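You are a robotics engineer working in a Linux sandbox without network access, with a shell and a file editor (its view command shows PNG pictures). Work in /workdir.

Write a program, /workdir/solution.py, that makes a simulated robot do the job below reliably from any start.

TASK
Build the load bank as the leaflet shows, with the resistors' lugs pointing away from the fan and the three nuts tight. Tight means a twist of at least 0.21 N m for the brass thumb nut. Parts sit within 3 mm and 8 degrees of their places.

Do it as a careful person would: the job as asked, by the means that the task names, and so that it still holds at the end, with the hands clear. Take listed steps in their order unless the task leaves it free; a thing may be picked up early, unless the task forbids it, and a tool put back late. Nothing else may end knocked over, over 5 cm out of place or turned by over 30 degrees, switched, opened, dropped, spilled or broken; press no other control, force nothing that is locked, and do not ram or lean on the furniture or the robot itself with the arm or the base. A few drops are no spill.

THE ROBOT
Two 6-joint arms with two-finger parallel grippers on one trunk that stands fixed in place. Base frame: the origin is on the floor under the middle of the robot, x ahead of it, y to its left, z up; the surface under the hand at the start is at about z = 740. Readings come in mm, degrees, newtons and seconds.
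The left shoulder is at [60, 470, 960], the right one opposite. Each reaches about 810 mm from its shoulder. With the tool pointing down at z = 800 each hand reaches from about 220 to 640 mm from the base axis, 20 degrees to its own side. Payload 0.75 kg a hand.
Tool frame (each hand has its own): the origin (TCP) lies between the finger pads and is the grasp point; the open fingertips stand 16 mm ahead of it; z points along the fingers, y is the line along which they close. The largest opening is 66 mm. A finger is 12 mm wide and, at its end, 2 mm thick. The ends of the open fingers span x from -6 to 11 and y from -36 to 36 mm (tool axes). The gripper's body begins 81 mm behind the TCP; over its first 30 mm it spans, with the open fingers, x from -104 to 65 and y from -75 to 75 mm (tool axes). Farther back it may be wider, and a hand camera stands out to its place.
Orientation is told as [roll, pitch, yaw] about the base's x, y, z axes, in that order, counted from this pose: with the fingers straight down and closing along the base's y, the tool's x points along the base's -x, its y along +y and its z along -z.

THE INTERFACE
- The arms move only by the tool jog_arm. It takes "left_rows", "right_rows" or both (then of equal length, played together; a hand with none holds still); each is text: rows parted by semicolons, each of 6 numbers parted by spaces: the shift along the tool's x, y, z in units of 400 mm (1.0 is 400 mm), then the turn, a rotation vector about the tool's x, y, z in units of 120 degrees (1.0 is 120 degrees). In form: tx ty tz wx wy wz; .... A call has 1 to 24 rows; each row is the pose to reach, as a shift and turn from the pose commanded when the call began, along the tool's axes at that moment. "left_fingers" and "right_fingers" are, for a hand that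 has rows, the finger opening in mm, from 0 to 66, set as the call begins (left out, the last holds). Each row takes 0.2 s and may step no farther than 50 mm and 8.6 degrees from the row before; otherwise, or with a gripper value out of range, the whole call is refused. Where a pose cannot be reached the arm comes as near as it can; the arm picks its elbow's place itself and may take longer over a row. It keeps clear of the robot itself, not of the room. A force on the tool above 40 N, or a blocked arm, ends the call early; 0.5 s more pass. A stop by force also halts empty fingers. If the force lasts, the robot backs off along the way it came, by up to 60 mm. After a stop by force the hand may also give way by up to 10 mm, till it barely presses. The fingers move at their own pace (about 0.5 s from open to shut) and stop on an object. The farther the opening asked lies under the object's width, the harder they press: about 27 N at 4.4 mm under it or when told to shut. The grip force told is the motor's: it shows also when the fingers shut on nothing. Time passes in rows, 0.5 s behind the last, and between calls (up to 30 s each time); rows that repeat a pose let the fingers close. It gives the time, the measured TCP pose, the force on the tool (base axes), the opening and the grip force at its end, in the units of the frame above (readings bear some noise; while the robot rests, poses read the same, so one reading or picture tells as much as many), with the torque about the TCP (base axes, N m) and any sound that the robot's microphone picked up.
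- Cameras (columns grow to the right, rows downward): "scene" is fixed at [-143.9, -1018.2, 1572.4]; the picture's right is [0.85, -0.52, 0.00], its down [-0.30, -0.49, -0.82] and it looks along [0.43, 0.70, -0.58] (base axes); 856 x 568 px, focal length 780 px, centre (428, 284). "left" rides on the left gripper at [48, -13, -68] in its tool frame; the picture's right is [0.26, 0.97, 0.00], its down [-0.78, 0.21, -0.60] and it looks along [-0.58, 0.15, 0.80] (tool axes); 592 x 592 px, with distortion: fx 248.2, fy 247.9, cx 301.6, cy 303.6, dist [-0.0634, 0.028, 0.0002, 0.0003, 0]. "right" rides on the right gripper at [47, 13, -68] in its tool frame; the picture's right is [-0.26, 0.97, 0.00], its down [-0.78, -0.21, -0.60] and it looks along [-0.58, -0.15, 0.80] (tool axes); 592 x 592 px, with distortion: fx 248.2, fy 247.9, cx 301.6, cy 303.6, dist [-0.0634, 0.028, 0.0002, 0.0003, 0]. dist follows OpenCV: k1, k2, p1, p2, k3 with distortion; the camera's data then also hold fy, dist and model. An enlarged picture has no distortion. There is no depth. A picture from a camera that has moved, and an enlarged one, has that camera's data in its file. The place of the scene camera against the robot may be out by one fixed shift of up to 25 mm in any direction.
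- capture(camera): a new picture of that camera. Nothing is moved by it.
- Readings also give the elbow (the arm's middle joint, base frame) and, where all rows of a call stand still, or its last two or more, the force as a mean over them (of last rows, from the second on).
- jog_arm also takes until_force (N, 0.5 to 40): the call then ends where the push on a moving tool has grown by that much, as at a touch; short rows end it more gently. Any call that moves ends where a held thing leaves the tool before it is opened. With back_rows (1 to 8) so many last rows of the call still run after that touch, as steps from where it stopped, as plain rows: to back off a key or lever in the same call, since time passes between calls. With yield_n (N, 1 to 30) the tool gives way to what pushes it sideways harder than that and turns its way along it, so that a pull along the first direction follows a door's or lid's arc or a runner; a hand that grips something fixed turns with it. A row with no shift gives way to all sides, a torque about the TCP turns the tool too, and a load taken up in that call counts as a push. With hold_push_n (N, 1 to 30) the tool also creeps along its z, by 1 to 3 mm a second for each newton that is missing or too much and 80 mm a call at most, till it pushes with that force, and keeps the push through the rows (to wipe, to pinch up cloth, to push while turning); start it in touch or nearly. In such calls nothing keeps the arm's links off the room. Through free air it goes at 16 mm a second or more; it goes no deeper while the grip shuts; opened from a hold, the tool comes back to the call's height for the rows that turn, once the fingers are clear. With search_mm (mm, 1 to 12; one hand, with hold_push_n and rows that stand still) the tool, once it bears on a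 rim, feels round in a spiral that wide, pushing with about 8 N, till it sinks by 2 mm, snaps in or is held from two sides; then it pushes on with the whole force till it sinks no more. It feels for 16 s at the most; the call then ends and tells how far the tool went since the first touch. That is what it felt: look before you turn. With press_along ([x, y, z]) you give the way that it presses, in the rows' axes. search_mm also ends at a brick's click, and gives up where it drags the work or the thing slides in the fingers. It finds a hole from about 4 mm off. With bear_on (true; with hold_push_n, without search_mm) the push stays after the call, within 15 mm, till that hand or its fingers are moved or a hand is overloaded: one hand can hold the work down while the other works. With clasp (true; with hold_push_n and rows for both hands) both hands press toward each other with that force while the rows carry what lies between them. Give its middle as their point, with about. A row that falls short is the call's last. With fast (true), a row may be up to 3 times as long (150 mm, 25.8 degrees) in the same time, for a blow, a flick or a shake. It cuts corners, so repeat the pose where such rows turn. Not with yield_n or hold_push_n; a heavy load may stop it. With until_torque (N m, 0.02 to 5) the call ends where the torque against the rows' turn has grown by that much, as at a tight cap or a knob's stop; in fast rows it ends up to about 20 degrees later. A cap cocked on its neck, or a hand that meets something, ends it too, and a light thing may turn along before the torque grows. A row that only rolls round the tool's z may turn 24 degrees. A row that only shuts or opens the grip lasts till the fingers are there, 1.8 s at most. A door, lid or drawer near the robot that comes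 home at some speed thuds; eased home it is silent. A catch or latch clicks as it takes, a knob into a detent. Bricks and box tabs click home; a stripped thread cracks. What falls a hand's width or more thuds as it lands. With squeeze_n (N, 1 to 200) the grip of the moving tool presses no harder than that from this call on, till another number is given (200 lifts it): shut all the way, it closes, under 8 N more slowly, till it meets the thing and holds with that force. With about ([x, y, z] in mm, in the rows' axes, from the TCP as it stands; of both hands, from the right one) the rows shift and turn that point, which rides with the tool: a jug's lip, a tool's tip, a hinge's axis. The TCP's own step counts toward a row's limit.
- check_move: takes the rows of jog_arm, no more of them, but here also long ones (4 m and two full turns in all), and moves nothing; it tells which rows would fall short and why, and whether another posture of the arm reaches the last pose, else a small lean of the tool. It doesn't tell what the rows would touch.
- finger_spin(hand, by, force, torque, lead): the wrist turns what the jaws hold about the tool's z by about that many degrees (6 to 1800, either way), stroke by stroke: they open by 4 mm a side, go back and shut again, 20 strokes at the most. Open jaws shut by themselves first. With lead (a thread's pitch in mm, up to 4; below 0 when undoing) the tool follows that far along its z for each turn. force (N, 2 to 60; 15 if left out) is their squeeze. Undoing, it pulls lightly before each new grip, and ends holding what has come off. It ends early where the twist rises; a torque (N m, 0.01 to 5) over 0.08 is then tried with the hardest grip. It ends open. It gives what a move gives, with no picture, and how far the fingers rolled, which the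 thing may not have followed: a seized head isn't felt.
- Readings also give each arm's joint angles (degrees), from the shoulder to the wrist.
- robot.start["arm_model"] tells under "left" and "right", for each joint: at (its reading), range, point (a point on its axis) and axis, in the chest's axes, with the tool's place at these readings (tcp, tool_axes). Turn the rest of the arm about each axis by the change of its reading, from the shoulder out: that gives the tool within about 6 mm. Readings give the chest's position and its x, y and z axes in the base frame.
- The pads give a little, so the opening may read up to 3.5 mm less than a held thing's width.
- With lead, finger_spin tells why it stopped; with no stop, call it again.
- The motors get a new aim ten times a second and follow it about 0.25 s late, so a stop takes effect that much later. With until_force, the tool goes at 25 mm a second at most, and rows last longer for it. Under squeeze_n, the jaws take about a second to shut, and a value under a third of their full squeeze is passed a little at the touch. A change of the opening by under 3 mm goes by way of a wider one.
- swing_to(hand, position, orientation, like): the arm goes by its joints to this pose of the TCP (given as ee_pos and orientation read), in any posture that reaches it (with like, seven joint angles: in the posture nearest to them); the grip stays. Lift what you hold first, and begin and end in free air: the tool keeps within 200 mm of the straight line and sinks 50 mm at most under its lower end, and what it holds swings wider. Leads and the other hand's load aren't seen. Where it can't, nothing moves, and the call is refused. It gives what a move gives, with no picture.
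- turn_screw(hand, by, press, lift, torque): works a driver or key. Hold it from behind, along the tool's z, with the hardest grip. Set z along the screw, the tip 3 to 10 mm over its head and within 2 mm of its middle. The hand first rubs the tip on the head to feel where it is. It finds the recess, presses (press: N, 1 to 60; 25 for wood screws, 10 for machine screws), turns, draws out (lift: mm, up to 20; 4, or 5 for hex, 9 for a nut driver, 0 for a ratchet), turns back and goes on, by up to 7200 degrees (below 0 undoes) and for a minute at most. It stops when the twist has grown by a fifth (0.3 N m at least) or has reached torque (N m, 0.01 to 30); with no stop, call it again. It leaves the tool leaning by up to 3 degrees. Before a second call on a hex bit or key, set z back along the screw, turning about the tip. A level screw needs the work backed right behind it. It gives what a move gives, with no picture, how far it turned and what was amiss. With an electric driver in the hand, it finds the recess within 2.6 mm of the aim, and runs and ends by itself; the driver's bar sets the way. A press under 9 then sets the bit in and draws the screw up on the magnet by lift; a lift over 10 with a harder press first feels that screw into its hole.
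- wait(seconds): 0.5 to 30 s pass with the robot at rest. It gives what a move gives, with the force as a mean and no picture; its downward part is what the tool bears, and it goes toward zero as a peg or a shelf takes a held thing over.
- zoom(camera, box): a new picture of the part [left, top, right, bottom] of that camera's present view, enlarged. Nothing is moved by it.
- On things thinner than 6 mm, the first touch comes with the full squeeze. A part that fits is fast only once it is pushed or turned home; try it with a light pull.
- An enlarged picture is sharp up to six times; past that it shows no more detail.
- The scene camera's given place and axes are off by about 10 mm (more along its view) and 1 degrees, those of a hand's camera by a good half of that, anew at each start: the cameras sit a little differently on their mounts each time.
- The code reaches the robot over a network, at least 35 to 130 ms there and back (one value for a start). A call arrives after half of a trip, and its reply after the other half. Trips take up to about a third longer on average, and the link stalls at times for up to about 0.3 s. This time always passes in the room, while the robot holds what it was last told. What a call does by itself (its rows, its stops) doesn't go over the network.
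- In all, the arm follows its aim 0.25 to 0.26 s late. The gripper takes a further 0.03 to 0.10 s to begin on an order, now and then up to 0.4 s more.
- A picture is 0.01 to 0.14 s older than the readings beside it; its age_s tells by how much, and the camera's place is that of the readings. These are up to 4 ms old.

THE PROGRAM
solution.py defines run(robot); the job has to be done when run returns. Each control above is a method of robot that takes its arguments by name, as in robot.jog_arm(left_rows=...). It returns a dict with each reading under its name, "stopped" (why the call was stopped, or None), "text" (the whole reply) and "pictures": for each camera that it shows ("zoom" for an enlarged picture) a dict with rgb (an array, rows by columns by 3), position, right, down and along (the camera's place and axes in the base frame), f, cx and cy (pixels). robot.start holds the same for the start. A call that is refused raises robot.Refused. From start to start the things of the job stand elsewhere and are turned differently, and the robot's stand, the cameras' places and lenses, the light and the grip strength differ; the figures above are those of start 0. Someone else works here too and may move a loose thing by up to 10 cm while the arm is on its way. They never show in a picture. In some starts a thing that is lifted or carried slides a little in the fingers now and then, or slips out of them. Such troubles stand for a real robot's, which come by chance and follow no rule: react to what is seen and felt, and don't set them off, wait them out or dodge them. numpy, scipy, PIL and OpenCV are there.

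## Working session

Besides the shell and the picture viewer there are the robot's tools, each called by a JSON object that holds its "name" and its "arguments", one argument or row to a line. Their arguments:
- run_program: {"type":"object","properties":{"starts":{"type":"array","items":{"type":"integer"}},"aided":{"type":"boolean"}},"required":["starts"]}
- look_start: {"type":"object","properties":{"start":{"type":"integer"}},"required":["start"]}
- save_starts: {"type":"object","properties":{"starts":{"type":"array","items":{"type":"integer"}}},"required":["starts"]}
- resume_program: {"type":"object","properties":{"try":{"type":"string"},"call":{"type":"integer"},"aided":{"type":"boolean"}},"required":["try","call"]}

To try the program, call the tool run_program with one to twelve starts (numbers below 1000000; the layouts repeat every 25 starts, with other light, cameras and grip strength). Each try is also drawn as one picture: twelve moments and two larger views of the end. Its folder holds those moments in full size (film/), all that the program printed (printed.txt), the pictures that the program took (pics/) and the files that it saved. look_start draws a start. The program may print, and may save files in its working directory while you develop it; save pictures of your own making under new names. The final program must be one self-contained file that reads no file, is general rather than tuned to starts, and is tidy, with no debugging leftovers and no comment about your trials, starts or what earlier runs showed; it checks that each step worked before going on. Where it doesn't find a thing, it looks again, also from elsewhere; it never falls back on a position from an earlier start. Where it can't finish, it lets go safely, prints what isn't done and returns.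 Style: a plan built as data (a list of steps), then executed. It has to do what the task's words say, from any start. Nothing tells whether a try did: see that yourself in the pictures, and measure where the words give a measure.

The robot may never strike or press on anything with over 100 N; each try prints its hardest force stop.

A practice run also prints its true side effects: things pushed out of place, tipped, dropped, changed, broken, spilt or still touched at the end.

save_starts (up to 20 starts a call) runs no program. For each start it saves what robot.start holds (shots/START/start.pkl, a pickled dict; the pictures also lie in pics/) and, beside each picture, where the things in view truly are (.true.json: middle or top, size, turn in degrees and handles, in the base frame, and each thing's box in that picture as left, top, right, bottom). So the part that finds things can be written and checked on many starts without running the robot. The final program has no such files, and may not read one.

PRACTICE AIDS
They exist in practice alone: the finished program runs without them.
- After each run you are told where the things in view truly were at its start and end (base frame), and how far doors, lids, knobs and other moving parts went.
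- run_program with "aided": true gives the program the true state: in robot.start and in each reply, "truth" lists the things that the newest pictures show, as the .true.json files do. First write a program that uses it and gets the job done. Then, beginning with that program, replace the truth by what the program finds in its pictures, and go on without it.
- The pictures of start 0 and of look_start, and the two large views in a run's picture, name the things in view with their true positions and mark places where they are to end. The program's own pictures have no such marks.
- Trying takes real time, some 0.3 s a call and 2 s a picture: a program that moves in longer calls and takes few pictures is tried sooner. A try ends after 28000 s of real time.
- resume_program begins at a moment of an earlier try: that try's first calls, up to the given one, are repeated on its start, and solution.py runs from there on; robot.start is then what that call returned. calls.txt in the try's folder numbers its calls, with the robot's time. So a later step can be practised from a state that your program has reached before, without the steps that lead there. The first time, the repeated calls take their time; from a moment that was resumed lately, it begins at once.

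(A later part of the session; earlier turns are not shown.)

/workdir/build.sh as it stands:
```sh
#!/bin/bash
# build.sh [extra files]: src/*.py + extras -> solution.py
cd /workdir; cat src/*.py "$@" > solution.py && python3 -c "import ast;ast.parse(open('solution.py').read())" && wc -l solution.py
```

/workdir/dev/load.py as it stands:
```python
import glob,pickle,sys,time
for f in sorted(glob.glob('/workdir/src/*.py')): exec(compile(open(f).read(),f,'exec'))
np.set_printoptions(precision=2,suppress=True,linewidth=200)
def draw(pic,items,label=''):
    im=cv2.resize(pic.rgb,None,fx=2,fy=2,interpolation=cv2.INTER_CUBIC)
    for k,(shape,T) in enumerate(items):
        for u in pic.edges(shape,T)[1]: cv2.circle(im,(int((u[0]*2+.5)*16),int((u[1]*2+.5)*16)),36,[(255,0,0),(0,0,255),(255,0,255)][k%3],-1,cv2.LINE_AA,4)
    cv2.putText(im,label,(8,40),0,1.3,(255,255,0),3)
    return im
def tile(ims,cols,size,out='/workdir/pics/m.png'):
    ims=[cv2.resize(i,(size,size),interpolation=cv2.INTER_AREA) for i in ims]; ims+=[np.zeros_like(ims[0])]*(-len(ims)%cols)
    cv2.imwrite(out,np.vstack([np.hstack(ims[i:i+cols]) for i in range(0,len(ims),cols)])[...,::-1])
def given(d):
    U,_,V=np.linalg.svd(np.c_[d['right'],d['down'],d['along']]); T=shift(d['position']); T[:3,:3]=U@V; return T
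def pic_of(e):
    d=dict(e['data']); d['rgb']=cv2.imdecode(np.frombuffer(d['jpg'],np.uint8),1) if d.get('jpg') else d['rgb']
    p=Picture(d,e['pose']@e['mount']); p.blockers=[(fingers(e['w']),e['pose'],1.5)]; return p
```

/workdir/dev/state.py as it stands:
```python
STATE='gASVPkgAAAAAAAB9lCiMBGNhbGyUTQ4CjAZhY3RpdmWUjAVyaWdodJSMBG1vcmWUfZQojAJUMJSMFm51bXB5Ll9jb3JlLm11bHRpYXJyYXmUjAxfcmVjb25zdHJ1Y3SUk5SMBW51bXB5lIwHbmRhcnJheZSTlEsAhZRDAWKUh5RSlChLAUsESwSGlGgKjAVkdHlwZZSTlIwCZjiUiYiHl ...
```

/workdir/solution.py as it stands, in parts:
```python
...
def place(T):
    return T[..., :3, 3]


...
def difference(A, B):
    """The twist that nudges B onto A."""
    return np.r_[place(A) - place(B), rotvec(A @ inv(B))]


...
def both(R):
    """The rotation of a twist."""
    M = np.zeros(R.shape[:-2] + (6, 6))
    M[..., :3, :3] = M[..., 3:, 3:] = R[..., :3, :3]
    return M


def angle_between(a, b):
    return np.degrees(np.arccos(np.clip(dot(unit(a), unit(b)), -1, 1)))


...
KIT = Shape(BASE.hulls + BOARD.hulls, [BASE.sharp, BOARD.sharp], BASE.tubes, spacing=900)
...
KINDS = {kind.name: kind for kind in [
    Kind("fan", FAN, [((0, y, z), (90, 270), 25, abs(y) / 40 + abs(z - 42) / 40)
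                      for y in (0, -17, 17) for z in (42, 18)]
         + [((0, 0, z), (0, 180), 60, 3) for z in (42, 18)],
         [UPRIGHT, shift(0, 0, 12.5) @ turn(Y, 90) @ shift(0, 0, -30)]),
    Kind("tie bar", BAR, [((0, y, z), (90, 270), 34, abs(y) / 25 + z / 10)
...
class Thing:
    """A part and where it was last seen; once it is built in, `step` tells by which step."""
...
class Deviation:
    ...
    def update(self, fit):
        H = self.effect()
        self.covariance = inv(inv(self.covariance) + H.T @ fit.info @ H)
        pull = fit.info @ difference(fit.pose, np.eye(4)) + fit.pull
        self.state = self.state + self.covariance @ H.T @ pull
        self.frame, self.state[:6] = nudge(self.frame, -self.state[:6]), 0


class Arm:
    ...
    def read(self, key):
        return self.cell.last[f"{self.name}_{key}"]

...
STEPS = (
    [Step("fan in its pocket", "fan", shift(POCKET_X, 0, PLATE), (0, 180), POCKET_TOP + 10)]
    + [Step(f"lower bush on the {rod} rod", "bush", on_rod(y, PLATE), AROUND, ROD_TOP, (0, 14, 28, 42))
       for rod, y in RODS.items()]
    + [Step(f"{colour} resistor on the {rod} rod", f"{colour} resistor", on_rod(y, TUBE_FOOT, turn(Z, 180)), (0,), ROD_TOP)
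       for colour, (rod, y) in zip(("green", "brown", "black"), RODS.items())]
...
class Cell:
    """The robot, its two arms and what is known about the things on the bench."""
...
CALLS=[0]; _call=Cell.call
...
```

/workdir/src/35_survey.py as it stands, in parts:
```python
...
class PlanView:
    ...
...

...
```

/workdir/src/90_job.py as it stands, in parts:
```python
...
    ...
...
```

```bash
a=s.index('    def look_at('); b=s.index('    def park(')
s=s[:a]+'''    def look_at(self, point, distance=350, yaw=0, arms=None):
        """Brings a camera over a point, with the hand turned by about yaw. Gives its arm."""
        yaws, leans, extras = np.mgrid[-90:91:15, -25:46:5, 0:121:40].reshape(3, -1)
        R = turn(Z, yaw + yaws) @ turn(Y, -leans) @ DOWN
        slant = angle_between(R[:, :3, :3] @ CLEAR_VIEW, -Z)
        options = []
        for arm in arms or self.arms:
            tools = shift(point) @ R @ shift(-place(arm.mount) - np.outer(distance + extras, CLEAR_VIEW))
            qs = arm.joints(tools)
            costs = (strain(qs) + np.square(slant / 30) + np.square(yaws / 50) + extras / 80
                     + 0.3 * (arm is not self.active))
            options += [(cost, arm, T, q) for cost, T, q in zip(costs, tools, qs) if np.isfinite(cost)]
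        space = Space(self.things)
        for _, arm, T, q in sorted(options, key=lambda option: option[0]):
            if self.lowest(arm, T) > 110 and space.room(arm, T, OPEN, q) > 18:
                self.travel(arm, q, OPEN)
                return arm
        return None

'''+s[b:]
open('src/70_cell.py','w').write(s)
E
cat > src/60_steps.py <<'E'


# ======================================================================================
# The job, as the leaflet shows it.
# ======================================================================================

class Step:
    """A part and its seat; the turns about the upright that suit it there; the height at which
    its underside meets the rod or pocket that leads it in; how far over its seat it may be let
    go; the redness of the resistor that is meant; and whether it is then screwed tight."""

    def __init__(self, title, kind, seat, yaws, entry=ROD_TOP, drops=(0,), redness=None, tighten=False):
        self.title, self.kind, self.seat, self.yaws = title, KINDS[kind], seat, yaws
        self.entry, self.drops, self.redness, self.tighten = entry, drops, redness, tighten
        self.floor = apply(seat, self.kind.shape.corners)[:, 2].min()
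        self.mouth = apply(inv(seat), np.r_[place(seat)[:2], self.floor])

    def seats(self):
        return [nudge(self.seat, (0, 0, 0, 0, 0, yaw)) for yaw in self.yaws]

    def goals(self):
        return [Station(up(drop, seat), self.entry - self.floor - drop + 14, drop / 40, 8, seat=True)
                for seat in self.seats() for drop in self.drops]

    def miss(self, pose):
        """How far a part in a pose has its mouth beside and above its seat, and is turned."""
        off = apply(pose, self.mouth) - apply(self.seat, self.mouth)
        turned = angle_between(pose[:3, 2], self.seat[:3, 2])
        if self.yaws is not AROUND:
            turned = min(norm(rotvec(pose @ inv(seat))) for seat in self.seats())
        return norm(off[:2]), off[2], turned

    def is_met_by(self, pose):
        """Whether a part is in its seat; for a nut, on its thread."""
        beside, above, turned = self.miss(pose)
        return beside < 3 and -3.5 < above < (12 if self.tighten else 3.5) and turned < (9 if self.tighten else 5.5)


def on_rod(y, z, pose=UPRIGHT):
    return shift(ROD_X, y, z) @ pose


TUBE_FOOT = PLATE + FLANGE
BAR_FOOT = TUBE_FOOT + TUBE_HEIGHT + FLANGE
RODS = dict(zip(("left", "middle", "right"), ROD_Y))
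TUBES = {"left": ("green", -1.0), "middle": ("brown", 1.0), "right": ("black", 0.05)}
STEPS = (
    [Step("fan in its pocket", "fan", shift(POCKET_X, 0, PLATE), (0, 180), entry=POCKET_TOP + 10)]
    + [Step(f"lower bush on the {rod} rod", "bush", on_rod(y, PLATE), AROUND, drops=(0, 14, 28, 42))
       for rod, y in RODS.items()]
    + [Step(f"{colour} resistor on the {rod} rod", "resistor", on_rod(RODS[rod], TUBE_FOOT, turn(Z, 180)),
            (0,), redness=redness) for rod, (colour, redness) in TUBES.items()]
    + [Step(f"upper bush on the {rod} rod", "bush", on_rod(y, BAR_FOOT, turn(X, 180)), AROUND)
       for rod, y in RODS.items()]
    + [Step("tie bar over the rods", "tie bar", on_rod(0, BAR_FOOT), (0, 180))]
    + [Step(f"nut tight on the {rod} rod", "nut", on_rod(y, BAR_FOOT + BAR_HEIGHT), AROUND, drops=(8,),
            tighten=True) for rod, y in RODS.items()])
E
python3 - <<'E'
p='/workdir/src/10_geom.py'; s=open(p).read()
s=s.replace('''def rotvec(T):''','''def up(height, T):
    return shift(0, 0, height) @ T


def about(point, R):
    """The rotation R, made about a point."""
    return shift(point) @ R @ shift(-point)


def rotvec(T):''')
open(p,'w').write(s)
p='/workdir/src/35_survey.py'; s=open(p).read()
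s=s.replace('''            middle = apply(T, kind.shape.middle)
            return shift(middle) @ swing(T[:3, :3] @ rest[2, :3], Z) @ shift(-middle) @ T
''','''            return about(apply(T, kind.shape.middle), swing(T[:3, :3] @ rest[2, :3], Z)) @ T
''')
open(p,'w').write(s)
E
cat > src/75_watch.py <<'E'


# ======================================================================================
# Keeping track of the parts.
# ======================================================================================

# Places to look at and turns of the hand: first those that cover the board, then others.
OVERVIEW = [((-75, y, 0), 0) for y in (340, 170, 0, -170, -340)]
FURTHER = ([((50, y, 0), 0) for y in (-260, -90, 90, 260)] + [((-110, 470, 0), 0), ((-110, -470, 0), 0)]
           + [((x, y, 0), yaw) for yaw in (50, -50) for x in (-130, 30) for y in (-400, -200, 0, 200, 400)])


class Watcher(Cell):
    """Finds the parts, and notices when they are no longer where they were."""

    @property
    def loose(self):
        return [thing for thing in self.things if thing.step is None]

    def lacking(self, kind=None):
        """Whether fewer parts (of a kind) are known than the kit has."""
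        return any(sum(thing.kind is k for thing in self.things) < k.count
                   for k in ([kind] if kind else KINDS.values()))

    def sight(self, arm, thing, reach=14):
        """Fits a resting thing in a close picture."""
        picture = arm.close_up(thing.corners, reach)
        if picture is None:
            return Fit(thing.pose)
        arm.aimed(picture, thing)
        ray = unit(thing.middle - picture.eye)
        guesses = [shift(d * ray) @ thing.pose for d in (0, -3, 3, -7, 7)]
        slack = 2 if abs(thing.pose[2, 2]) > 0.99 else 6
        prior = information(8, 8, 4, slack, slack, 8)
        fit = find_shape(picture, TUBE if thing.shape is RESISTOR else thing.shape, guesses, reach, prior)
        if thing.shape is RESISTOR and fit.quality > 0.4:
            fit.pose = self.with_lugs(thing, picture, fit.pose)
        self.note("sight", arm, name=thing.kind.name, quality=fit.quality, fit=fit.pose, guess=thing.pose)
        return fit

    @staticmethod
    def with_lugs(thing, picture, T):
        """A tube's pose with its lugs where the picture, or else an earlier one, has them."""
        turned, plainness = find_lugs(picture, T)
        if plainness > min(thing.lugs, 0.15) or angle_between(turned[:3, 0], T[:3, 0]) < 12:
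            thing.lugs = max(thing.lugs, plainness)
            return turned
        return T

    def note_tint(self, arm, thing, picture):
        red, squareness = tube_redness(picture, thing.pose)
        thing.tints.append((red - (arm.board[0] - arm.board[1]), squareness))

    def notice(self, arm, centre, radius):
        """Brings the map up to date within a radius. Gives the spots that it cannot explain."""
        picture = arm.picture()
        arm.register(picture)
        board = board_colour(picture, plan_grid(BOARD_X, BOARD_Y, 0, 4))
        arm.board = arm.board if board is None else board
        picture.blockers = picture.blockers[:1]
        view = PlanView(picture, arm.board)
        for thing in self.loose:
            presence = view.presence(thing)
            if presence is not None and thing.rise <= 45 and (presence < 0.55 or thing.kind.name == "bush" and not looks_like(
                    thing.kind, picture, thing.pose, arm.board)):
                self.look_again(arm, thing)
        for thing in self.things:
            view.cover(thing)
        puzzles = []
        while (spot := view.next_spot(centre, radius)) is not None and len(puzzles) < 10:
            close = arm.close_up(np.array([spot, spot + (picture.eye - spot) * 0.1]), 72)
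            thing = close and identify(view, arm.aimed(close, Thing(None, None)), spot)
            self.note("spot", arm, spot=spot, name=thing and thing.kind.name, fit=thing and thing.pose)
            if thing is None:
                puzzles.append(spot)
                continue
            if thing.shape is RESISTOR:
                thing.pose = self.with_lugs(thing, close, thing.pose)
            if self.enter(thing):
                view.cover(thing)
        for thing in self.loose:
            if thing.shape is RESISTOR:
                self.note_tint(arm, thing, arm.aimed(picture, thing))
        return [spot for spot in puzzles if view.seen[view.index(spot)]]

    def look_again(self, arm, thing):
        """Keeps a doubtful thing in the map only if a close picture shows it."""
        fit = self.sight(arm, thing)
        if fit.quality > thing.kind.plain - 0.05:
            thing.pose = levelled(thing.kind, grounded(thing.shape, fit.pose, place(arm.pose @ arm.mount)))
        else:
            self.things.remove(thing)

    def enter(self, thing):
        """Puts a thing into the map, in place of loose ones that would lie inside it."""
        inside = [other for other in self.things if gap(thing.shape, thing.pose, other.shape, other.pose) < -4]
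        if any(other.step or other.shape.radius > 1.5 * thing.shape.radius for other in inside):
            return False
        self.things = [other for other in self.things if other not in inside] + [thing]
        return True

    def search(self, views, enough, distance=350):
        """Looks at one place after another, and closely at what puzzles it, until enough()."""
        puzzles = []
        for point, yaw in views:
            if enough():
                return
            arm = self.look_at(np.array(point, float), distance, yaw)
            puzzles += self.notice(arm, np.array(point), 330) if arm else []
        visited = []
        for spot in puzzles:
            taken = [thing.middle for thing in self.things] + visited
            if not enough() and len(visited) < 5 and all(norm((spot - p)[:2]) > 35 for p in taken):
                visited.append(spot)
                arm = self.look_at(spot, 280)
                if arm:
                    self.notice(arm, spot, 140)

    def survey(self):
        self.search(OVERVIEW, lambda: False, 350)
        self.search(FURTHER[:6], lambda: not self.lacking())

    def seek(self, kind, near=None):
        """Looks for the missing parts of a kind: where one was last, then all over."""
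        def enough():
            return not self.lacking(kind)

        if near is not None:
            self.search([(np.r_[near[:2], 0] + off, yaw) for off, yaw in (
                ((0, 0, 0), 0), ((-70, 90, 0), 25), ((-70, -90, 0), -25))], enough, 320)
        self.search(OVERVIEW, enough)
        self.search(FURTHER[:6], enough)
        self.search(FURTHER[6:], enough, 290)

    def tell_colours(self):
        """Looks from the side at each resistor that has been seen from above only."""
        for off in (0, 190), (0, -190), (-150, 0):
            for thing in self.loose:
                if thing.shape is RESISTOR and thing in self.things and max(s for _, s in thing.tints) < 0.34:
                    self.search([(np.r_[thing.middle[:2] + off, 0], 0)], lambda: False)
E
cat > src/80_hands.py <<'E'


# ======================================================================================
# Taking parts and putting them in.
# ======================================================================================

class Handler(Watcher):
    """The moves of one carry."""

    def check_hold(self, arm, also=np.zeros((0, 3))):
        """Measures how the held thing lies in the fingers, in a picture that also holds some
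        points. Gives the picture, or None if the thing cannot be made out."""
        thing, tool = arm.held, arm.pose
        pose, pinch = tool @ arm.in_hand, apply(tool, GRIP)
        picture = arm.aimed(arm.close_up(np.r_[apply(pose, thing.shape.corners), also], 9), thing)
        M = both(tool).T @ carried(pinch - place(pose))
        prior = M.T @ information(3, 0.4, 3, 1.5, 8, 3) @ M
        fit = Fit(pose)
        for reach, angles in (8, (0, -4, 4, -9, 9, -16, 16)), (15, range(-48, 49, 6)):
            if fit.quality < 0.55:
                guesses = about(pinch, turn(tool[:3, 1], np.array(angles, float))) @ pose
                other = find_shape(picture, thing.shape, guesses, reach, prior, tool[:3, [0, 2]].T, tries=5)
                fit = max(fit, other, key=lambda f: f.quality)
        self.note("hold", arm, name=thing.kind.name, quality=fit.quality, fit=fit.pose, guess=pose)
        if fit.quality < 0.4:
            return None
        thing.pose, arm.in_hand = fit.pose, inv(tool) @ fit.pose
        return picture

    def take(self, leg):
        """Picks the thing up. Tells whether it is in the hand."""
        arm, thing = leg.arm, leg.thing
        planned = thing.pose @ leg.grasp
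        clear = max(45, thing.corners[:, 2].max() + 12 - apply(planned, GRIP)[2], thing.rise)
        self.travel(arm, self.raised(arm, planned, self.lowest(arm, planned, leg.opening) + clear), leg.opening)
        arm.register(arm.picture())
        fit = self.sight(arm, thing)
        if fit.quality < 0.45:
            self.failures.append(planned)
            self.things.remove(thing)
            self.seek(thing.kind, thing.middle)
            return False
        thing.pose = fit.pose
        goal = thing.pose @ leg.grasp
        change = difference(goal, planned)
        if norm(change[:2]) > 9 or norm(change[3:]) > 12:
            return False
        self.failures.append(planned)
        above = max(22, min(clear, thing.corners[:, 2].max() + 8 - apply(goal, GRIP)[2]))
        arm.line(up(above, goal))
        arm.settle(up(above, goal), (1.3, 1.3, 4, 2, 2, 2), tries=4)
        arm.line(up(1, goal), 6)
        arm.settle(goal, (1, 1, 0.8, 1.5, 1.5, 1.5), tries=5)
        self.note("at grasp", arm, goal=goal)
        in_hand = inv(arm.pose) @ thing.pose
        arm.fingers(0, rows=3)
        self.note("shut", arm, force=arm.read("gripper_force"))
        if not leg.width - 5 < arm.width < leg.width + 3:
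            arm.fingers(leg.opening)
            arm.line(up(above, goal))
            return False
        self.failures.pop()
        arm.in_hand = shift(0, -apply(in_hand, apply(leg.grasp, GRIP))[1], 0) @ in_hand
        arm.held, arm.held_width, rise = thing, arm.width, thing.rise
        arm.line(up(rise, goal), 10 if rise <= 45 else 6)
        picture = self.check_hold(arm)
        if picture and thing.shape is RESISTOR:
            self.note_tint(arm, thing, picture)
        return True

    def descend(self, arm, tool, step=6.0):
        """Lowers the tool to a pose. Gives by how much it stays above it."""
        arm.line(tool, step)
        self.note("descend", arm, goal=tool)
        return place(arm.pose)[2] - place(tool)[2]

    def release(self, arm, rise):
        tool, width = arm.pose, arm.held_width
        arm.held.pose, arm.held = tool @ arm.in_hand, None
        arm.fingers(width + 10.5, rows=3)
        self.note("released", arm)
        arm.line(up(rise, tool))

    def set_down(self, arm, station):
        """Leaves the held thing at a station on the board."""
        thing = arm.held
        self.travel(arm, arm.joints(up(30, station.pose @ inv(arm.in_hand))))
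        arm.register(arm.picture())
        self.check_hold(arm)
        goal = station.pose @ inv(arm.in_hand)
        goal = up(max(0, 0.5 - self.lowest(arm, goal, holding=False)), goal)
        arm.line(up(8, goal))
        arm.settle(up(8, goal), (3, 3, 3, 1, 1, 3), tries=3)
        for depth in (-1.5, -5, -9):
            if self.descend(arm, up(depth, goal), 3) > 1.5:
                break
        self.release(arm, station.rise)
        thing.pose = levelled(thing.kind, up(-thing.corners[:, 2].min(), thing.pose))

    def put_away(self, leg, origin):
        """Sets down what the hand holds in an open place, or else where it came from."""
        station = Planner(self.arms, self.things, leg.thing).drop_off(leg)
        self.set_down(leg.arm, station or Station(origin))

    def can_bring(self, arm, poses):
        """Whether the held thing, as it now lies in the fingers, can be brought to the poses."""
        tools, space = np.array(poses) @ inv(arm.in_hand), Space(self.things, [arm.held])
        qs = arm.joints(tools)
        return (np.all((qs > JOINT_LOW - 3) & (qs < JOINT_HIGH + 3))
                and min(space.room(arm, T, arm.width, q) for T, q in zip(tools, qs)) > 0.5)

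    def lead_in(self, arm, step, entry, rest):
        """Brings the held part over its rod or pocket and a short way in. Tells whether it is."""
        guide = np.array([np.r_[place(entry)[:2], step.entry - 30]])
        depth = min(8.0, place(entry)[2] - place(rest)[2] + 1.5)
        for dx, dy in (0, 0), (0, 0), (0.9, 0), (-0.9, 0), (0, 0.9), (0, -0.9):
            self.travel(arm, arm.joints(up(16, entry) @ inv(arm.in_hand)))
            arm.register(arm.picture(), BASE)
            picture = self.check_hold(arm, guide)
            if picture is None or not self.can_bring(arm, [up(5, entry), rest]):
                return False
            arm.register(picture, BASE)
            goal = shift(dx, dy, 5) @ entry @ inv(arm.in_hand)
            arm.line(goal, 5)
            left = arm.settle(goal, (0.45, 0.45, 2.5, 1.2, 1.2, 1.2), apply(arm.in_hand, step.mouth), tries=14)
            self.note("lined up", arm, left=left, goal=goal)
            before = arm.in_hand
            self.check_hold(arm, guide)
            if left > 3.5 or norm(apply(arm.in_hand, step.mouth) - apply(before, step.mouth)) > 1.2:
                continue
            arm.plunge(apply(arm.pose @ arm.in_hand, step.mouth)[2] - step.entry + depth)
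            if step.tighten:
                self.catch_thread(arm, step)
            self.check_hold(arm, guide)
            beside, above, turned = step.miss(arm.held.pose)
            self.note("led in", arm, beside=beside, depth=step.entry - step.floor - above, turned=turned)
            if beside < 4 and step.floor + above < step.entry - 0.55 * depth:
                return True
            arm.line(up(18, arm.pose), 6)
        return False

    def catch_thread(self, arm, step):
        """Turns a nut a little while it bears on its rod."""
        for angles in np.linspace(-6, -48, 8), np.linspace(6, 48, 8):
            path = arm.joints(up(-1.5, about(place(step.seat), turn(Z, angles)) @ arm.pose))
            space = Space(self.things, [arm.held])
            if np.isfinite(strain(path)).all() and space.room(
                    arm, arm.deviation.true(links(arm.name, path[-1])[-1]), arm.width, path[-1]) > 3:
                return arm.follow(path)

    def lower(self, arm, step, rest):
        """Takes a part that its rod or pocket leads down to where it is to be let go."""
        for _ in range(3):
            goal = rest @ inv(arm.in_hand)
            left = place(arm.pose)[2] - place(goal)[2]
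            heights = [*np.linspace(left, 11, int(left / 40) + 2)[1:]] * bool(left > 20) + [-1.5]
            for height in heights:
                if self.descend(arm, up(height, goal), 6 if height > 0 else 3) > 7:
                    break
                if height == 11:
                    arm.settle(up(height, goal), (0.9, 0.9, 3, 1.2, 1.2, 1.5), apply(arm.in_hand, step.mouth), 4)
            self.check_hold(arm)
            if place(arm.held.pose)[2] < place(rest)[2] + 2.5:
                return
            goal = up(place(arm.held.pose)[2] - place(rest)[2] + 2.5, rest) @ inv(arm.in_hand)
            arm.settle(goal, (0.5, 0.5, 1.5, 1, 1, 1.2), apply(arm.in_hand, step.mouth), tries=6)

    def put_in(self, leg, step):
        """Builds the held part in and lets it go. Tells whether it came so far."""
        arm, rest = leg.arm, leg.station.pose
        seat = up(step.seat[2, 3] - rest[2, 3], rest)
        if not self.lead_in(arm, step, up(step.entry - step.floor, seat), rest):
            self.failures.append(rest @ leg.grasp)
            return False
        if not step.tighten:
            self.lower(arm, step, rest)
        self.release(arm, leg.station.rise)
        leg.thing.pose = rest if step.tighten else seat
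        return True

    def inspect(self, step, thing, arm=None):
        """Looks for a part at its seat, from where an arm is and then from elsewhere. Marks it
        as built in if it is; else notes where it is, or takes it out of the map."""
        expected, seen = thing.pose, None
        for yaw in (None, 0, 45, -45)[arm is None:]:
            if yaw is not None:
                arm = self.look_at(thing.middle, 215, yaw)
                if arm is None:
                    continue
            arm.register(arm.picture(), BASE)
            fit = self.sight(arm, thing, 9)
            self.note("inspect", arm, quality=fit.quality, count=fit.count, miss=step.miss(fit.pose))
            if fit.quality > thing.kind.plain - 0.1 and fit.count > 25:
                if step.is_met_by(fit.pose):
                    thing.pose, thing.step = expected, step
                    return True
                if seen is not None:
                    break
                seen = fit.pose
        if seen is None:
            self.things.remove(thing)
        else:
            thing.pose = seen
        return False
E
cat > src/85_nuts.py <<'E'


# ======================================================================================
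# Turning the nuts.
# ======================================================================================

TIGHT, AMPLE = 0.21, 0.29  # N m: what the job asks for, and where the hand stops turning
NUT_OPENING, NUT_GRIP = 39.0, 7.2  # the fingers' opening, and their tips' height on the nut


class Nut:
    """A nut on its rod, and the hand that turns it."""

    def __init__(self, cell, thing):
        self.cell, self.thing, self.step = cell, thing, thing.step
        self.free = [0.1]  # twist readings while it runs freely
        options = []
        for arm in cell.arms:
            away = heading(thing.middle - apply(inv(arm.deviation.frame), SHOULDER[arm.name]))
            for lean in range(0, 25):
                R = turn(Z, away) @ turn(Y, -lean) @ DOWN
                q = arm.joints(shift(thing.middle + 4 * Z) @ R @ shift(-GRIP))
                options.append((strain(q) + lean / 7 + 0.2 * (arm is not cell.active), arm, R))
        _, self.arm, self.attitude = min(options, key=lambda option: option[0])

    def tool(self, roll, across=0.0):
        """The pose with the fingertips at the nut, its axis a little across from the tool's."""
        return (shift(place(self.thing.pose) + NUT_GRIP * Z) @ self.attitude @ turn(Z, roll)
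                @ shift(-across, 0, -GRIP[2]))

    @property
    def gap(self):
        return place(self.thing.pose)[2] - self.step.floor

    def measure(self):
        """Finds the nut against the hand."""
        fit = self.cell.sight(self.arm, self.thing, 7)
        if fit.quality < 0.4:
            raise Stopped("the nut cannot be made out")
        self.thing.pose = shift(apply(fit.pose, (0, 0, NUT_HEIGHT)) - NUT_HEIGHT * Z)

    def approach(self, roll):
        """Brings the open fingers down round the nut."""
        arm, cell = self.arm, self.cell
        cell.travel(arm, cell.raised(arm, self.tool(roll), place(self.thing.pose)[2] + 30), NUT_OPENING + 6)
        arm.register(arm.picture(), BASE)
        self.measure()
        arm.line(up(14, self.tool(roll)))
        arm.settle(up(14, self.tool(roll)), (1.5, 1.5, 3, 1.5, 1.5, 3), tries=4)
        arm.line(up(1, self.tool(roll)), 5)

    def grip(self, roll, across=0.0):
        """Rolls the open hand round, centres it on the nut and shuts it."""
        arm = self.arm
        arm.roll(roll - arm.q[5] + arm.joints(self.tool(0))[5])
        for _ in range(3):
            self.measure()
            goal, before = self.tool(roll, across), arm.pose
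            left = arm.settle(goal, (0.55, 0.55, 1.3, 1.2, 1.2, 6), GRIP[2] * Z, tries=8)
            if left < 1.6 and norm(place(arm.pose) - place(before)) < 5:
                break
        arm.fingers(0)
        self.cell.note("nut grip", arm, gap=self.gap, left=left, force=arm.read("gripper_force"))
        if not 24 < arm.width < 30:
            raise Stopped("the fingers did not shut on the nut")

    def let_go(self):
        self.arm.fingers(NUT_OPENING)

    def stroke(self, press):
        """Spins the nut by the wrist's whole range. Tells whether it began to resist."""
        arm, twists = self.arm, []
        self.grip(-161)
        width, count = arm.width, 14 if self.gap < 2.4 else 7
        if press:
            arm.plunge(press)
        for _ in range(count):
            arm.roll(321 / count)
            twists.append(arm.twist)
            resists = arm.twist > np.median(self.free) + 0.11
            if resists or arm.width < width - 1.6:
                break
            self.free.append(arm.twist)
        self.cell.note("stroke", arm, twists=np.array(twists), off=difference(arm.pose, self.tool(0))[:3])
        self.let_go()
        return resists

    def back_off(self):
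        self.grip(140)
        self.arm.roll(-200)
        self.let_go()

    def pull(self):
        """Turns the nut in small steps, held in the middle of the pads, until the twist is ample
        or the fingers begin to slip. Gives the greatest twist that it bore."""
        arm, free = self.arm, np.median(self.free)
        self.grip(-45, GRIP[0])
        width, start, twists = arm.width, apply(arm.pose, GRIP), [0.0]
        for roll in range(-40, 71, 5):
            arm.follow(arm.joints(self.tool(roll, GRIP[0]))[None])
            twists.append(arm.twist - free)
            best = np.convolve(twists, (0.5, 0.5), "valid")
            stalled = best.max() > 0.16 and len(best) - np.argmax(best) > 5
            strays = arm.width < width - 0.9 or norm((apply(arm.pose, GRIP) - start)[:2]) > 3.2
            if best.max() > AMPLE or stalled or strays:
                break
        self.cell.note("pull", arm, twists=np.array(twists), free=free, width=width, off=apply(arm.pose, GRIP) - start)
        self.let_go()
        return best.max()

    def screw(self):
        """Runs the nut down and pulls it tight. Tells whether it is seated and tight."""
        self.approach(-45 if self.gap < 1.5 else -161)
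        gaps, best, pulls = [], 0.0, 0
        resists = self.gap < 1.5 and self.step.title in self.cell.tight
        while len(gaps) < 22 and pulls < 4 and best < AMPLE - 0.02:
            if resists:
                twist = self.pull()
                if twist > 0.13 and self.gap > 2.5:
                    self.back_off()
                    gaps.append(self.gap)
                elif twist > 0.13:
                    best, pulls = max(best, twist), pulls + 1
                    continue
            idle = len(gaps) >= 3 and gaps[-3] - self.gap < 0.7
            resists = self.stroke(press=4 if idle else 2 if len(gaps) < 2 else 0)
            gaps.append(self.gap)
        self.arm.fingers(NUT_OPENING + 6)
        self.arm.line(up(22, self.arm.pose))
        self.cell.note("nut done", self.arm, best=best, gap=self.gap)
        return best > TIGHT + 0.015
E
cat > src/90_job.py <<'E'


# ======================================================================================
# Working through the steps.
# ======================================================================================

class Builder(Handler):
    """Does the steps one by one, and deals with what goes wrong on the way."""

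    def __init__(self, robot):
        super().__init__(robot)
        self.tight, self.in_reach, self.carry_on = set(), {}, None

    def planner(self, thing, things=None):
        return Planner(self.arms, self.things if things is None else things, thing, self.failures)

    def candidates(self, step):
        """The loose things that suit a step, in groups: first those that need no turning over."""
        fitting = [thing for thing in self.loose if thing.kind is step.kind]
        if step.redness is not None and fitting:
            return [[min(fitting, key=lambda thing: abs(thing.redness - step.redness))]]
        level = [thing for thing in fitting if thing.pose[2, 2] * step.seat[2, 2] > 0.4]
        return [level, [thing for thing in fitting if thing not in level]]

    def choose(self, step):
        """The next carry toward a step: of its own part, or of a thing that is in the way."""
        if self.lacking(step.kind) and (step.redness is not None or not self.candidates(step)[0]):
            self.seek(step.kind)
        if step.redness is not None:
            self.tell_colours()
            if self.lacking(step.kind):
                raise Stuck("a resistor cannot be found")
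        groups = self.candidates(step)
        for thing in self.loose:
            if gap(step.kind.shape, step.seat, thing.shape, thing.pose) < 3 and not any(thing in g for g in groups):
                return self.planner(thing).aside([place(step.seat)]), None
        for group in groups:
            legs = [leg for leg in (self.planner(thing).plan(step.goals()) for thing in group) if leg]
            if legs:
                return min(legs, key=lambda leg: leg.cost - 3 * (leg.thing.rise > 45)), step.goals()
        for thing in (thing for group in groups for thing in group):
            points = thing.middle, place(step.seat)
            near = sorted((min(norm(other.middle - p) for p in points), k) for k, other in enumerate(self.loose))
            for other in (self.loose[k] for distance, k in near if 0 < distance < 170):
                if self.planner(thing, [t for t in self.things if t is not other]).plan(step.goals()):
                    leg = self.planner(other).aside(points)
                    if leg:
                        return leg, None
        return None, None

    def early_leg(self, step):
        """A carry that fetches a part which the growing stack would shut in, or None."""
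        later = STEPS[STEPS.index(step) + 1:]
        for thing in self.loose:
            uses = [s for s in later if s.kind is thing.kind
                    and (s.seat[2, 2] > 0) == (thing.pose[2, 2] > -0.4 or thing.kind.name != "bush")]
            key = tuple((thing.middle / 12).round())
            if not uses or thing.middle[0] < -170 or abs(thing.middle[1]) > 290 or key in self.in_reach:
                continue
            stack = [Thing(s.kind, s.seat) for s in STEPS[:STEPS.index(uses[-1])]]
            self.in_reach[key] = self.planner(thing, stack).aside()
            if self.in_reach[key] is None or self.in_reach[key].cost > 6:
                leg = self.planner(thing, self.things + stack[:0]).aside([(x, 0, 0) for x in (0, 100)])
                if leg:
                    del self.in_reach[key]
                    return leg
        return None

    def carry(self, leg, goals, step):
        """Looks at the thing from above, takes it, and builds it in or sets it down."""
        arm, thing = leg.arm, leg.thing
        self.note("leg", arm, name=thing.kind.name, lean=(lean_of(thing.pose @ leg.grasp), lean_of(leg.station.pose @ leg.grasp)), seat=leg.station.seat, station=leg.station.pose, cost=leg.cost, pick=thing.pose)
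        known = [(other, other.pose) for other in self.things]
        if self.look_at(thing.middle, 240, heading((thing.pose @ leg.grasp)[:3, 1]) - 90, [arm]):
            self.notice(arm, thing.middle, 150)
        if thing not in self.things:
            return self.seek(thing.kind, thing.middle)
        if len(known) != len(self.things) or any(other.pose is not pose for other, pose in known):
            leg = self.planner(thing).plan(goals) if goals else self.planner(thing).solve([leg.station])
        origin = thing.pose
        if leg is None or not self.take(leg):
            return None
        self.carry_on = leg, origin
        if not leg.station.seat:
            self.set_down(leg.arm, leg.station)
        elif any(thing in group for group in self.candidates(step)) and self.put_in(leg, step):
            if not self.inspect(step, thing, leg.arm) and thing not in self.things:
                self.seek(thing.kind, thing.middle)
        else:
            self.put_away(leg, origin)

    def recover(self, step, trouble):
        """Gets the hand clear after a bump or a slip, and looks what has become of things."""
        arm = self.active
        print(f"{step.title}: {str(trouble)[:70]}; looking again")
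        thing, where = arm.held, apply(arm.pose, GRIP)
        if isinstance(trouble, Slipped):
            arm.held = None
            self.things.remove(thing)
        elif thing is None and 8 < arm.width and arm.read("gripper_force") > 5:
            arm.fingers(arm.width + 11)
        if arm.held is not None:
            thing.pose = arm.pose @ arm.in_hand
            arm.line(up(min(thing.rise, 30 if thing.rise <= 45 else 150), arm.pose), 6)
            self.failures.append(self.carry_on[0].station.pose @ self.carry_on[0].grasp)
            return self.put_away(*self.carry_on)
        arm.follow(arm.spaced(np.array([arm.q, self.raised(arm, arm.pose, self.lowest(arm, arm.pose) + 30)]), 8))
        if thing is not None and thing.kind is step.kind and norm((where - place(step.seat))[:2]) < 100:
            thing.pose = up(8 * step.tighten, step.seat)
            self.things.append(thing)
            self.inspect(step, thing)
        if thing is not None:
            self.seek(thing.kind, where)

    def built(self, step):
        return next((thing for thing in self.things if thing.step is step), None)

    def advance(self, step):
        """Does the next thing toward a step."""
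        if self.built(step):
            if Nut(self, self.built(step)).screw():
                self.tight.add(step.title)
            return
        for thing in self.loose:
            if thing.kind is step.kind and step.is_met_by(thing.pose) and self.inspect(step, thing):
                return
        leg, goals = self.early_leg(step), None
        if leg is None:
            leg, goals = self.choose(step)
        if leg is None:
            raise Stuck(f"no {step.kind.name} can be found and brought to its place")
        self.carry(leg, goals, step)

    def is_done(self, step):
        return self.built(step) is not None and (not step.tighten or step.title in self.tight)

    def do(self, step):
        self.note("step", self.arms[0], title=step.title)
        trouble = None
        for _ in range(16):
            try:
                if trouble is not None:
                    self.recover(step, trouble)
                    trouble = None
                if self.is_done(step):
                    return
                self.advance(step)
            except Stopped as new:
                trouble = new
        if not self.is_done(step):
            raise Stuck("it did not work out in many tries")

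    def finish(self):
        """Leaves the hands empty and clear."""
        for _ in range(4):
            try:
                arm = self.active
                if arm is not None and arm.held is not None:
                    self.put_away(*self.carry_on)
                if arm is not None:
                    self.park(arm)
                return
            except Slipped:
                self.active.held = None
            except Stopped:
                continue


def run(robot):
    builder = Builder(robot)
    try:
        builder.wake()
        builder.survey()
        for step in STEPS:
            builder.do(step)
    except (Stuck, Stopped, robot.Refused) as reason:
        print(f"Giving up: {reason}")
    builder.finish()
    left = [step.title for step in STEPS if not builder.is_done(step)]
    print("Not done: " + "; ".join(left) if left else "The load bank is built and its nuts are tight.")
E
python3 - <<'E'
import os; os.chdir('/workdir')
def edit(p,*pairs):
    s=open(p).read()
    for a,b in pairs:
        assert s.count(a)==1,(p,a,s.count(a))
        s=s.replace(a,b)
    open(p,'w').write(s)
edit('src/70_cell.py',('''    def lowest(self, arm, T):
        """Height of the lowest point of the hand and of what it holds."""
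        points = hand_shape(round(arm.width), arm.camera_y).corners
        if arm.held is not None:
''','''    def lowest(self, arm, T, holding=True):
        """Height of the lowest point of the hand and of what it holds."""
        points = hand_shape(round(arm.width), arm.camera_y).corners
        if holding and arm.held is not None:
'''))
edit('src/80_hands.py',("self.lowest(arm, planned, leg.opening)","self.lowest(arm, planned)"))
edit('src/35_survey.py',('''    def next_spot(self):
        """The middle of the plainest patch that is not yet accounted for, or None."""
        patches = cv2.GaussianBlur(self.fresh * self.seen, (0, 0), 8 / self.PITCH)
''','''    def index(self, spot):
        return tuple(((spot[:2] - self.CORNER) / self.PITCH).round().astype(int))

    def next_spot(self, centre, radius):
        """The middle of the plainest patch within a radius that is not yet accounted for."""
        patches = cv2.GaussianBlur(self.fresh * self.seen, (0, 0), 8 / self.PITCH)
        patches[norm(self.grid[..., :2] - centre[:2], axis=-1) > radius] = 0
'''),("        target = (spot[:2] - self.CORNER) / self.PITCH\n",""),
("steps = np.clip(target - cells, -99, 99).round().astype(int)","steps = np.clip(self.index(spot) - cells, -99, 99)"))
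edit('src/90_job.py',("self.planner(thing, self.things + stack[:0])","self.planner(thing)"))
edit('src/75_watch.py',("self.search(OVERVIEW, lambda: False, 350)","self.search(OVERVIEW, lambda: not self.lacking() and self.looks >= len(OVERVIEW))"),
("        picture = arm.picture()\n        arm.register(picture)\n        board","        self.looks += 1\n        picture = arm.picture()\n        arm.register(picture)\n        board"))
edit('src/70_cell.py',("self.active, self.failures = None, []","self.active, self.failures, self.looks = None, [], 0"))
E
cat dev/logs.py | head -20
```

```text
import pickle,time,traceback
np.set_printoptions(precision=2,suppress=True,linewidth=200)
LOG=[]; TAG=['']
def _note(s,kind,arm,**k):
    d=arm.deviation
    if kind=='picture': k['data']=dict(k['data'],rgb=None,jpg=cv2.imencode('.jpg',np.asarray(k['data']['rgb'],np.uint8),[1,95,cv2.IMWRITE_JPEG_SAMPLING_FACTOR,cv2.IMWRITE_JPEG_SAMPLING_FACTOR_444])[1].tobytes())
    LOG.append(dict(kind=kind,tag=TAG[0],h=arm.name,t=s.last['clock'],reading=arm.reading,command=arm.command,mount=arm.mount,w=arm.width,F=arm.read('force'),M=arm.read('wrist_torque'),pose=arm.pose,dev=(d.frame,d.state,d.covariance) if kind=='picture' else None,truth=s.last.get('truth') if kind=='picture' else None,**k))
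Cell.note=_note
def logged(f):
    def g(robot):
        try: f(robot)
        except Exception: print(traceback.format_exc()[-900:])
        finally: pickle.dump(LOG,open('log.pkl','wb'))
    return g
CALLS=[0]; _call=Cell.call
def _counted(s,control,**k):
    CALLS[0]+=1; r=_call(s,control,**k); t=r.get('text','')
    if r.get('stopped') or 'sound' in t or 'heard' in t: LOG.append(dict(kind='event',tag=TAG[0],h='-',t=r['clock'],call=CALLS[0],what=str(r.get('stopped'))[:260]+'|'+' '.join(l for l in t.split('\n') if 'sound' in l or 'heard' in l)[:90]))
    return r
```

```bash
cd /workdir; cat > dev/logs.py <<'E'

import pickle,time,traceback,base64
np.set_printoptions(precision=2,suppress=True,linewidth=200)
LOG=[]; TAG=['']; CALLS=[0]; _call=Cell.call
def _note(s,kind,arm,**k):
    d=arm.deviation
    if kind=='step': TAG[0]=k['title']; save_state(s,'%02d'%[x.title for x in STEPS].index(k['title']),k['title'])
    if kind=='picture': k['data']=dict(k['data'],rgb=None,jpg=cv2.imencode('.jpg',np.asarray(k['data']['rgb'],np.uint8),[1,88,cv2.IMWRITE_JPEG_SAMPLING_FACTOR,cv2.IMWRITE_JPEG_SAMPLING_FACTOR_444])[1].tobytes())
    if kind=='leg': k['things']=[(t.kind.name,t.pose,t.step is not None) for t in s.things]
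    LOG.append(dict(kind=kind,tag=TAG[0],h=arm.name,t=s.last['clock'],call=CALLS[0],reading=arm.reading,command=arm.command,mount=arm.mount,w=arm.width,F=arm.read('force'),M=arm.read('wrist_torque'),pose=arm.pose,frame=d.frame,truth=s.last.get('truth') if kind=='picture' else None,**k))
Cell.note=_note
def _counted(s,control,**k):
    CALLS[0]+=1; r=_call(s,control,**k); t=r.get('text','')
    if r.get('stopped') or 'sound' in t or 'heard' in t: LOG.append(dict(kind='event',tag=TAG[0],h='-',t=r['clock'],call=CALLS[0],what=str(r.get('stopped'))[:160]+'|'+' '.join(l for l in t.split('\n') if 'sound' in l or 'heard' in l)[:90]))
    return r
Cell.call=_counted
def save_state(c,name,title):
    st=dict(call=CALLS[0],active=c.active and c.active.name,title=title,tight=c.tight,failures=c.failures,looks=c.looks,in_reach=list(c.in_reach),
      things=[(t.kind.name,t.pose,None if t.step is None else STEPS.index(t.step),t.lugs,t.tints) for t in c.things],
      arms={a.name:dict(dev=dict(a.deviation.__dict__),mount=a.mount,command=a.command,way=a.way,board=a.board,lens={k:v for k,v in c.robot.start['pictures'][a.name].items() if k!='rgb'}) for a in c.arms})
    pickle.dump(st,open('state_%s.pkl'%name,'wb'))
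def restore(robot,st):
    CALLS[0]=st['call']
    robot.start['pictures']={h:dict(a['lens'],rgb=np.zeros((592,592,3),np.uint8)) for h,a in st['arms'].items()}
    c=Builder(robot); c.tight,c.failures,c.looks=st['tight'],st['failures'],st['looks']; c.in_reach=dict.fromkeys(st['in_reach'])
    for k,p,s,lugs,tints in st['things']: t=Thing(KINDS[k],p); t.step=None if s is None else STEPS[s]; t.lugs,t.tints=lugs,tints; c.things.append(t)
    for a in c.arms:
        d=st['arms'][a.name]; a.deviation.__dict__.update(d['dev']); a.mount,a.command,a.way,a.board=d['mount'],d['command'],d['way'],d['board']
        if st['active']==a.name: c.active=a
    return c
_run=run
def run(robot):
    try:
        if 'STATE' in globals():
            st=pickle.loads(base64.b64decode(STATE)); c=restore(robot,st); k=[x.title for x in STEPS].index(st['title'])
            try:
                for step in STEPS[k:k+globals().get('COUNT',99)]: c.do(step)
            except Stuck as e: print('stuck',e)
            c.finish()
        else: _run(robot)
    except Exception: print(traceback.format_exc()[-700:])
    finally:
        pickle.dump(LOG,open('log.pkl','wb'))
        print('steps',[int(e['t']) for e in LOG if e['kind']=='step'],'legs',sum(e['kind']=='leg' for e in LOG),'events',[(int(e['t']),e['what'][:14]+e['what'][e['what'].index('|'):][:22]) for e in LOG if e['kind']=='event'][:8],'nuts',[round(float(e['best']),2) for e in LOG if e['kind']=='nut done'])
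E
cat > dev/mkstate.py <<'E'
import sys,base64,pickle
b=open(f'/workdir/runs/{sys.argv[1]}/state_{sys.argv[2]}.pkl','rb').read(); print('resume call',pickle.loads(b)['call'])
open('/workdir/dev/state.py','w').write('STATE=%r\nCOUNT=%s\n'%(base64.b64encode(b).decode(),sys.argv[3] if len(sys.argv)>3 else 99))
E
cat > dev/log.py <<'E'
exec(open('/workdir/dev/load.py').read())
def load(run): return pickle.load(open(glob.glob(f'/workdir/runs/{run}/log.pkl')[0],'rb'))
def r1(x): return ' '.join('%.1f'%v for v in np.ravel(x))
def brief(L,kinds=None,t0=0,t1=1e9):
    last=None
    for i,e in enumerate(L):
        k=e['kind']
        if (kinds and k not in kinds) or not t0<=e['t']<=t1 or (not kinds and k in('follow','trim','picture','travel','released','step')): continue
        if e['tag']!=last: print('##',e['tag']); last=e['tag']
        s='%d %.0f %s %s '%(i,e['t'],e['h'][0],k)
        if k in('sight','hold'):
            d=difference(e['fit'],e['guess'])
            if k=='hold': d=both(e['pose']).T@d
            s+='q%.2f '%e['quality']+r1(d)
        elif k=='register': s+='q%.2f n%d '%(e['quality'],e['count'])+r1(difference(e['fit']@e['pose'],e['pose']))
        elif k in('at grasp','lined up','descend'): s+=r1(difference(e['pose'],e['goal']))+' F'+str(np.round(e['F']))
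        elif k=='plunge': s+=r1(e['moved'])+' F'+str(np.round(e['F']))
        elif k=='leg': s+='%s c%.1f '%(e['name'],e['cost'])+str(place(e['pick']).round())+str(np.round(e['lean']))+(' seat' if e['seat'] else str(place(e['station'])))
        elif k=='shut': s+='w%.1f f%.1f'%(e['w'],e['force'])
        elif k=='spot': s+=str(e['spot'][:2])+(' %s %s tilt %.0f'%(e['name'],place(e['fit']).round(),angle_between(e['fit'][:3,2],Z)) if e['name'] else '')
        elif k in('stroke','pull'): s+=' '.join('%d'%(100*x) for x in e['twists'])+' off '+r1(e['off'])+' w%.1f'%e['w']+(' free %.2f'%e['free'] if k=='pull' else '')
        elif k in('follow','trim','picture','released'): s+=r1(place(e['pose']))+' F'+str(np.round(e['F']))+' w%.1f'%e['w']
        else: s+=' '.join('%s=%s'%(a,np.round(b,2) if not isinstance(b,(str,type(None))) else b) for a,b in e.items() if a not in('kind','tag','h','t','call','reading','command','mount','w','F','M','pose','frame','truth'))
        print(s)
if __name__=='__main__' and len(sys.argv)>1 and sys.argv[0].endswith('log.py'):
    brief(load(sys.argv[1]),sys.argv[2].split(',') if len(sys.argv)>2 and sys.argv[2] else None,*map(float,sys.argv[3:]))
E
cat > dev/see.py <<'E'
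# see.py RUN idx... : the picture at or before each log index, with the fit of that entry
exec(open('/workdir/dev/log.py').read().split("if __name__")[0])
L=load(sys.argv[1]); ims=[]
for i in map(int,sys.argv[2:]):
    e=L[i]; j=max(k for k in range(i+1) if L[k]['kind']=='picture'); p=pic_of(L[j])
    items=[(KIT,e['fit'])] if e['kind']=='register' else [(KINDS[e['name']].shape,e['fit'])] if e.get('name') and e.get('fit') is not None else []
    ims.append(draw(p,items,'%d %s'%(i,e['kind'])))
tile(ims,min(4,len(ims)),450 if len(ims)>2 else 600)
E
rm -rf runs/015*/pics; python3 -m pyflakes --version; ./build.sh dev/logs.py; df -h /workdir | tail -1
python3 - <<'E'
# crude undefined-name check
import ast,builtins
t=ast.parse(open('/workdir/solution.py').read()); d=set(dir(builtins))
for n in ast.walk(t):
    if isinstance(n,(ast.FunctionDef,ast.ClassDef)): d.add(n.name)
    elif isinstance(n,ast.Name) and isinstance(n.ctx,ast.Store): d.add(n.id)
    elif isinstance(n,ast.arg): d.add(n.arg)
    elif isinstance(n,ast.alias): d.add(n.asname or n.name)
    elif isinstance(n,ast.ExceptHandler) and n.name: d.add(n.name)
print({n.id for n in ast.walk(t) if isinstance(n,ast.Name)}-d)
E
python3 -c "exec(open('/workdir/solution.py').read()); print(len(STEPS))"
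```

```text
2337 solution.py
/dev/vda        252G  2.0G   80G   3% /
{'STATE'}
14
python3.13: No module named pyflakes
```

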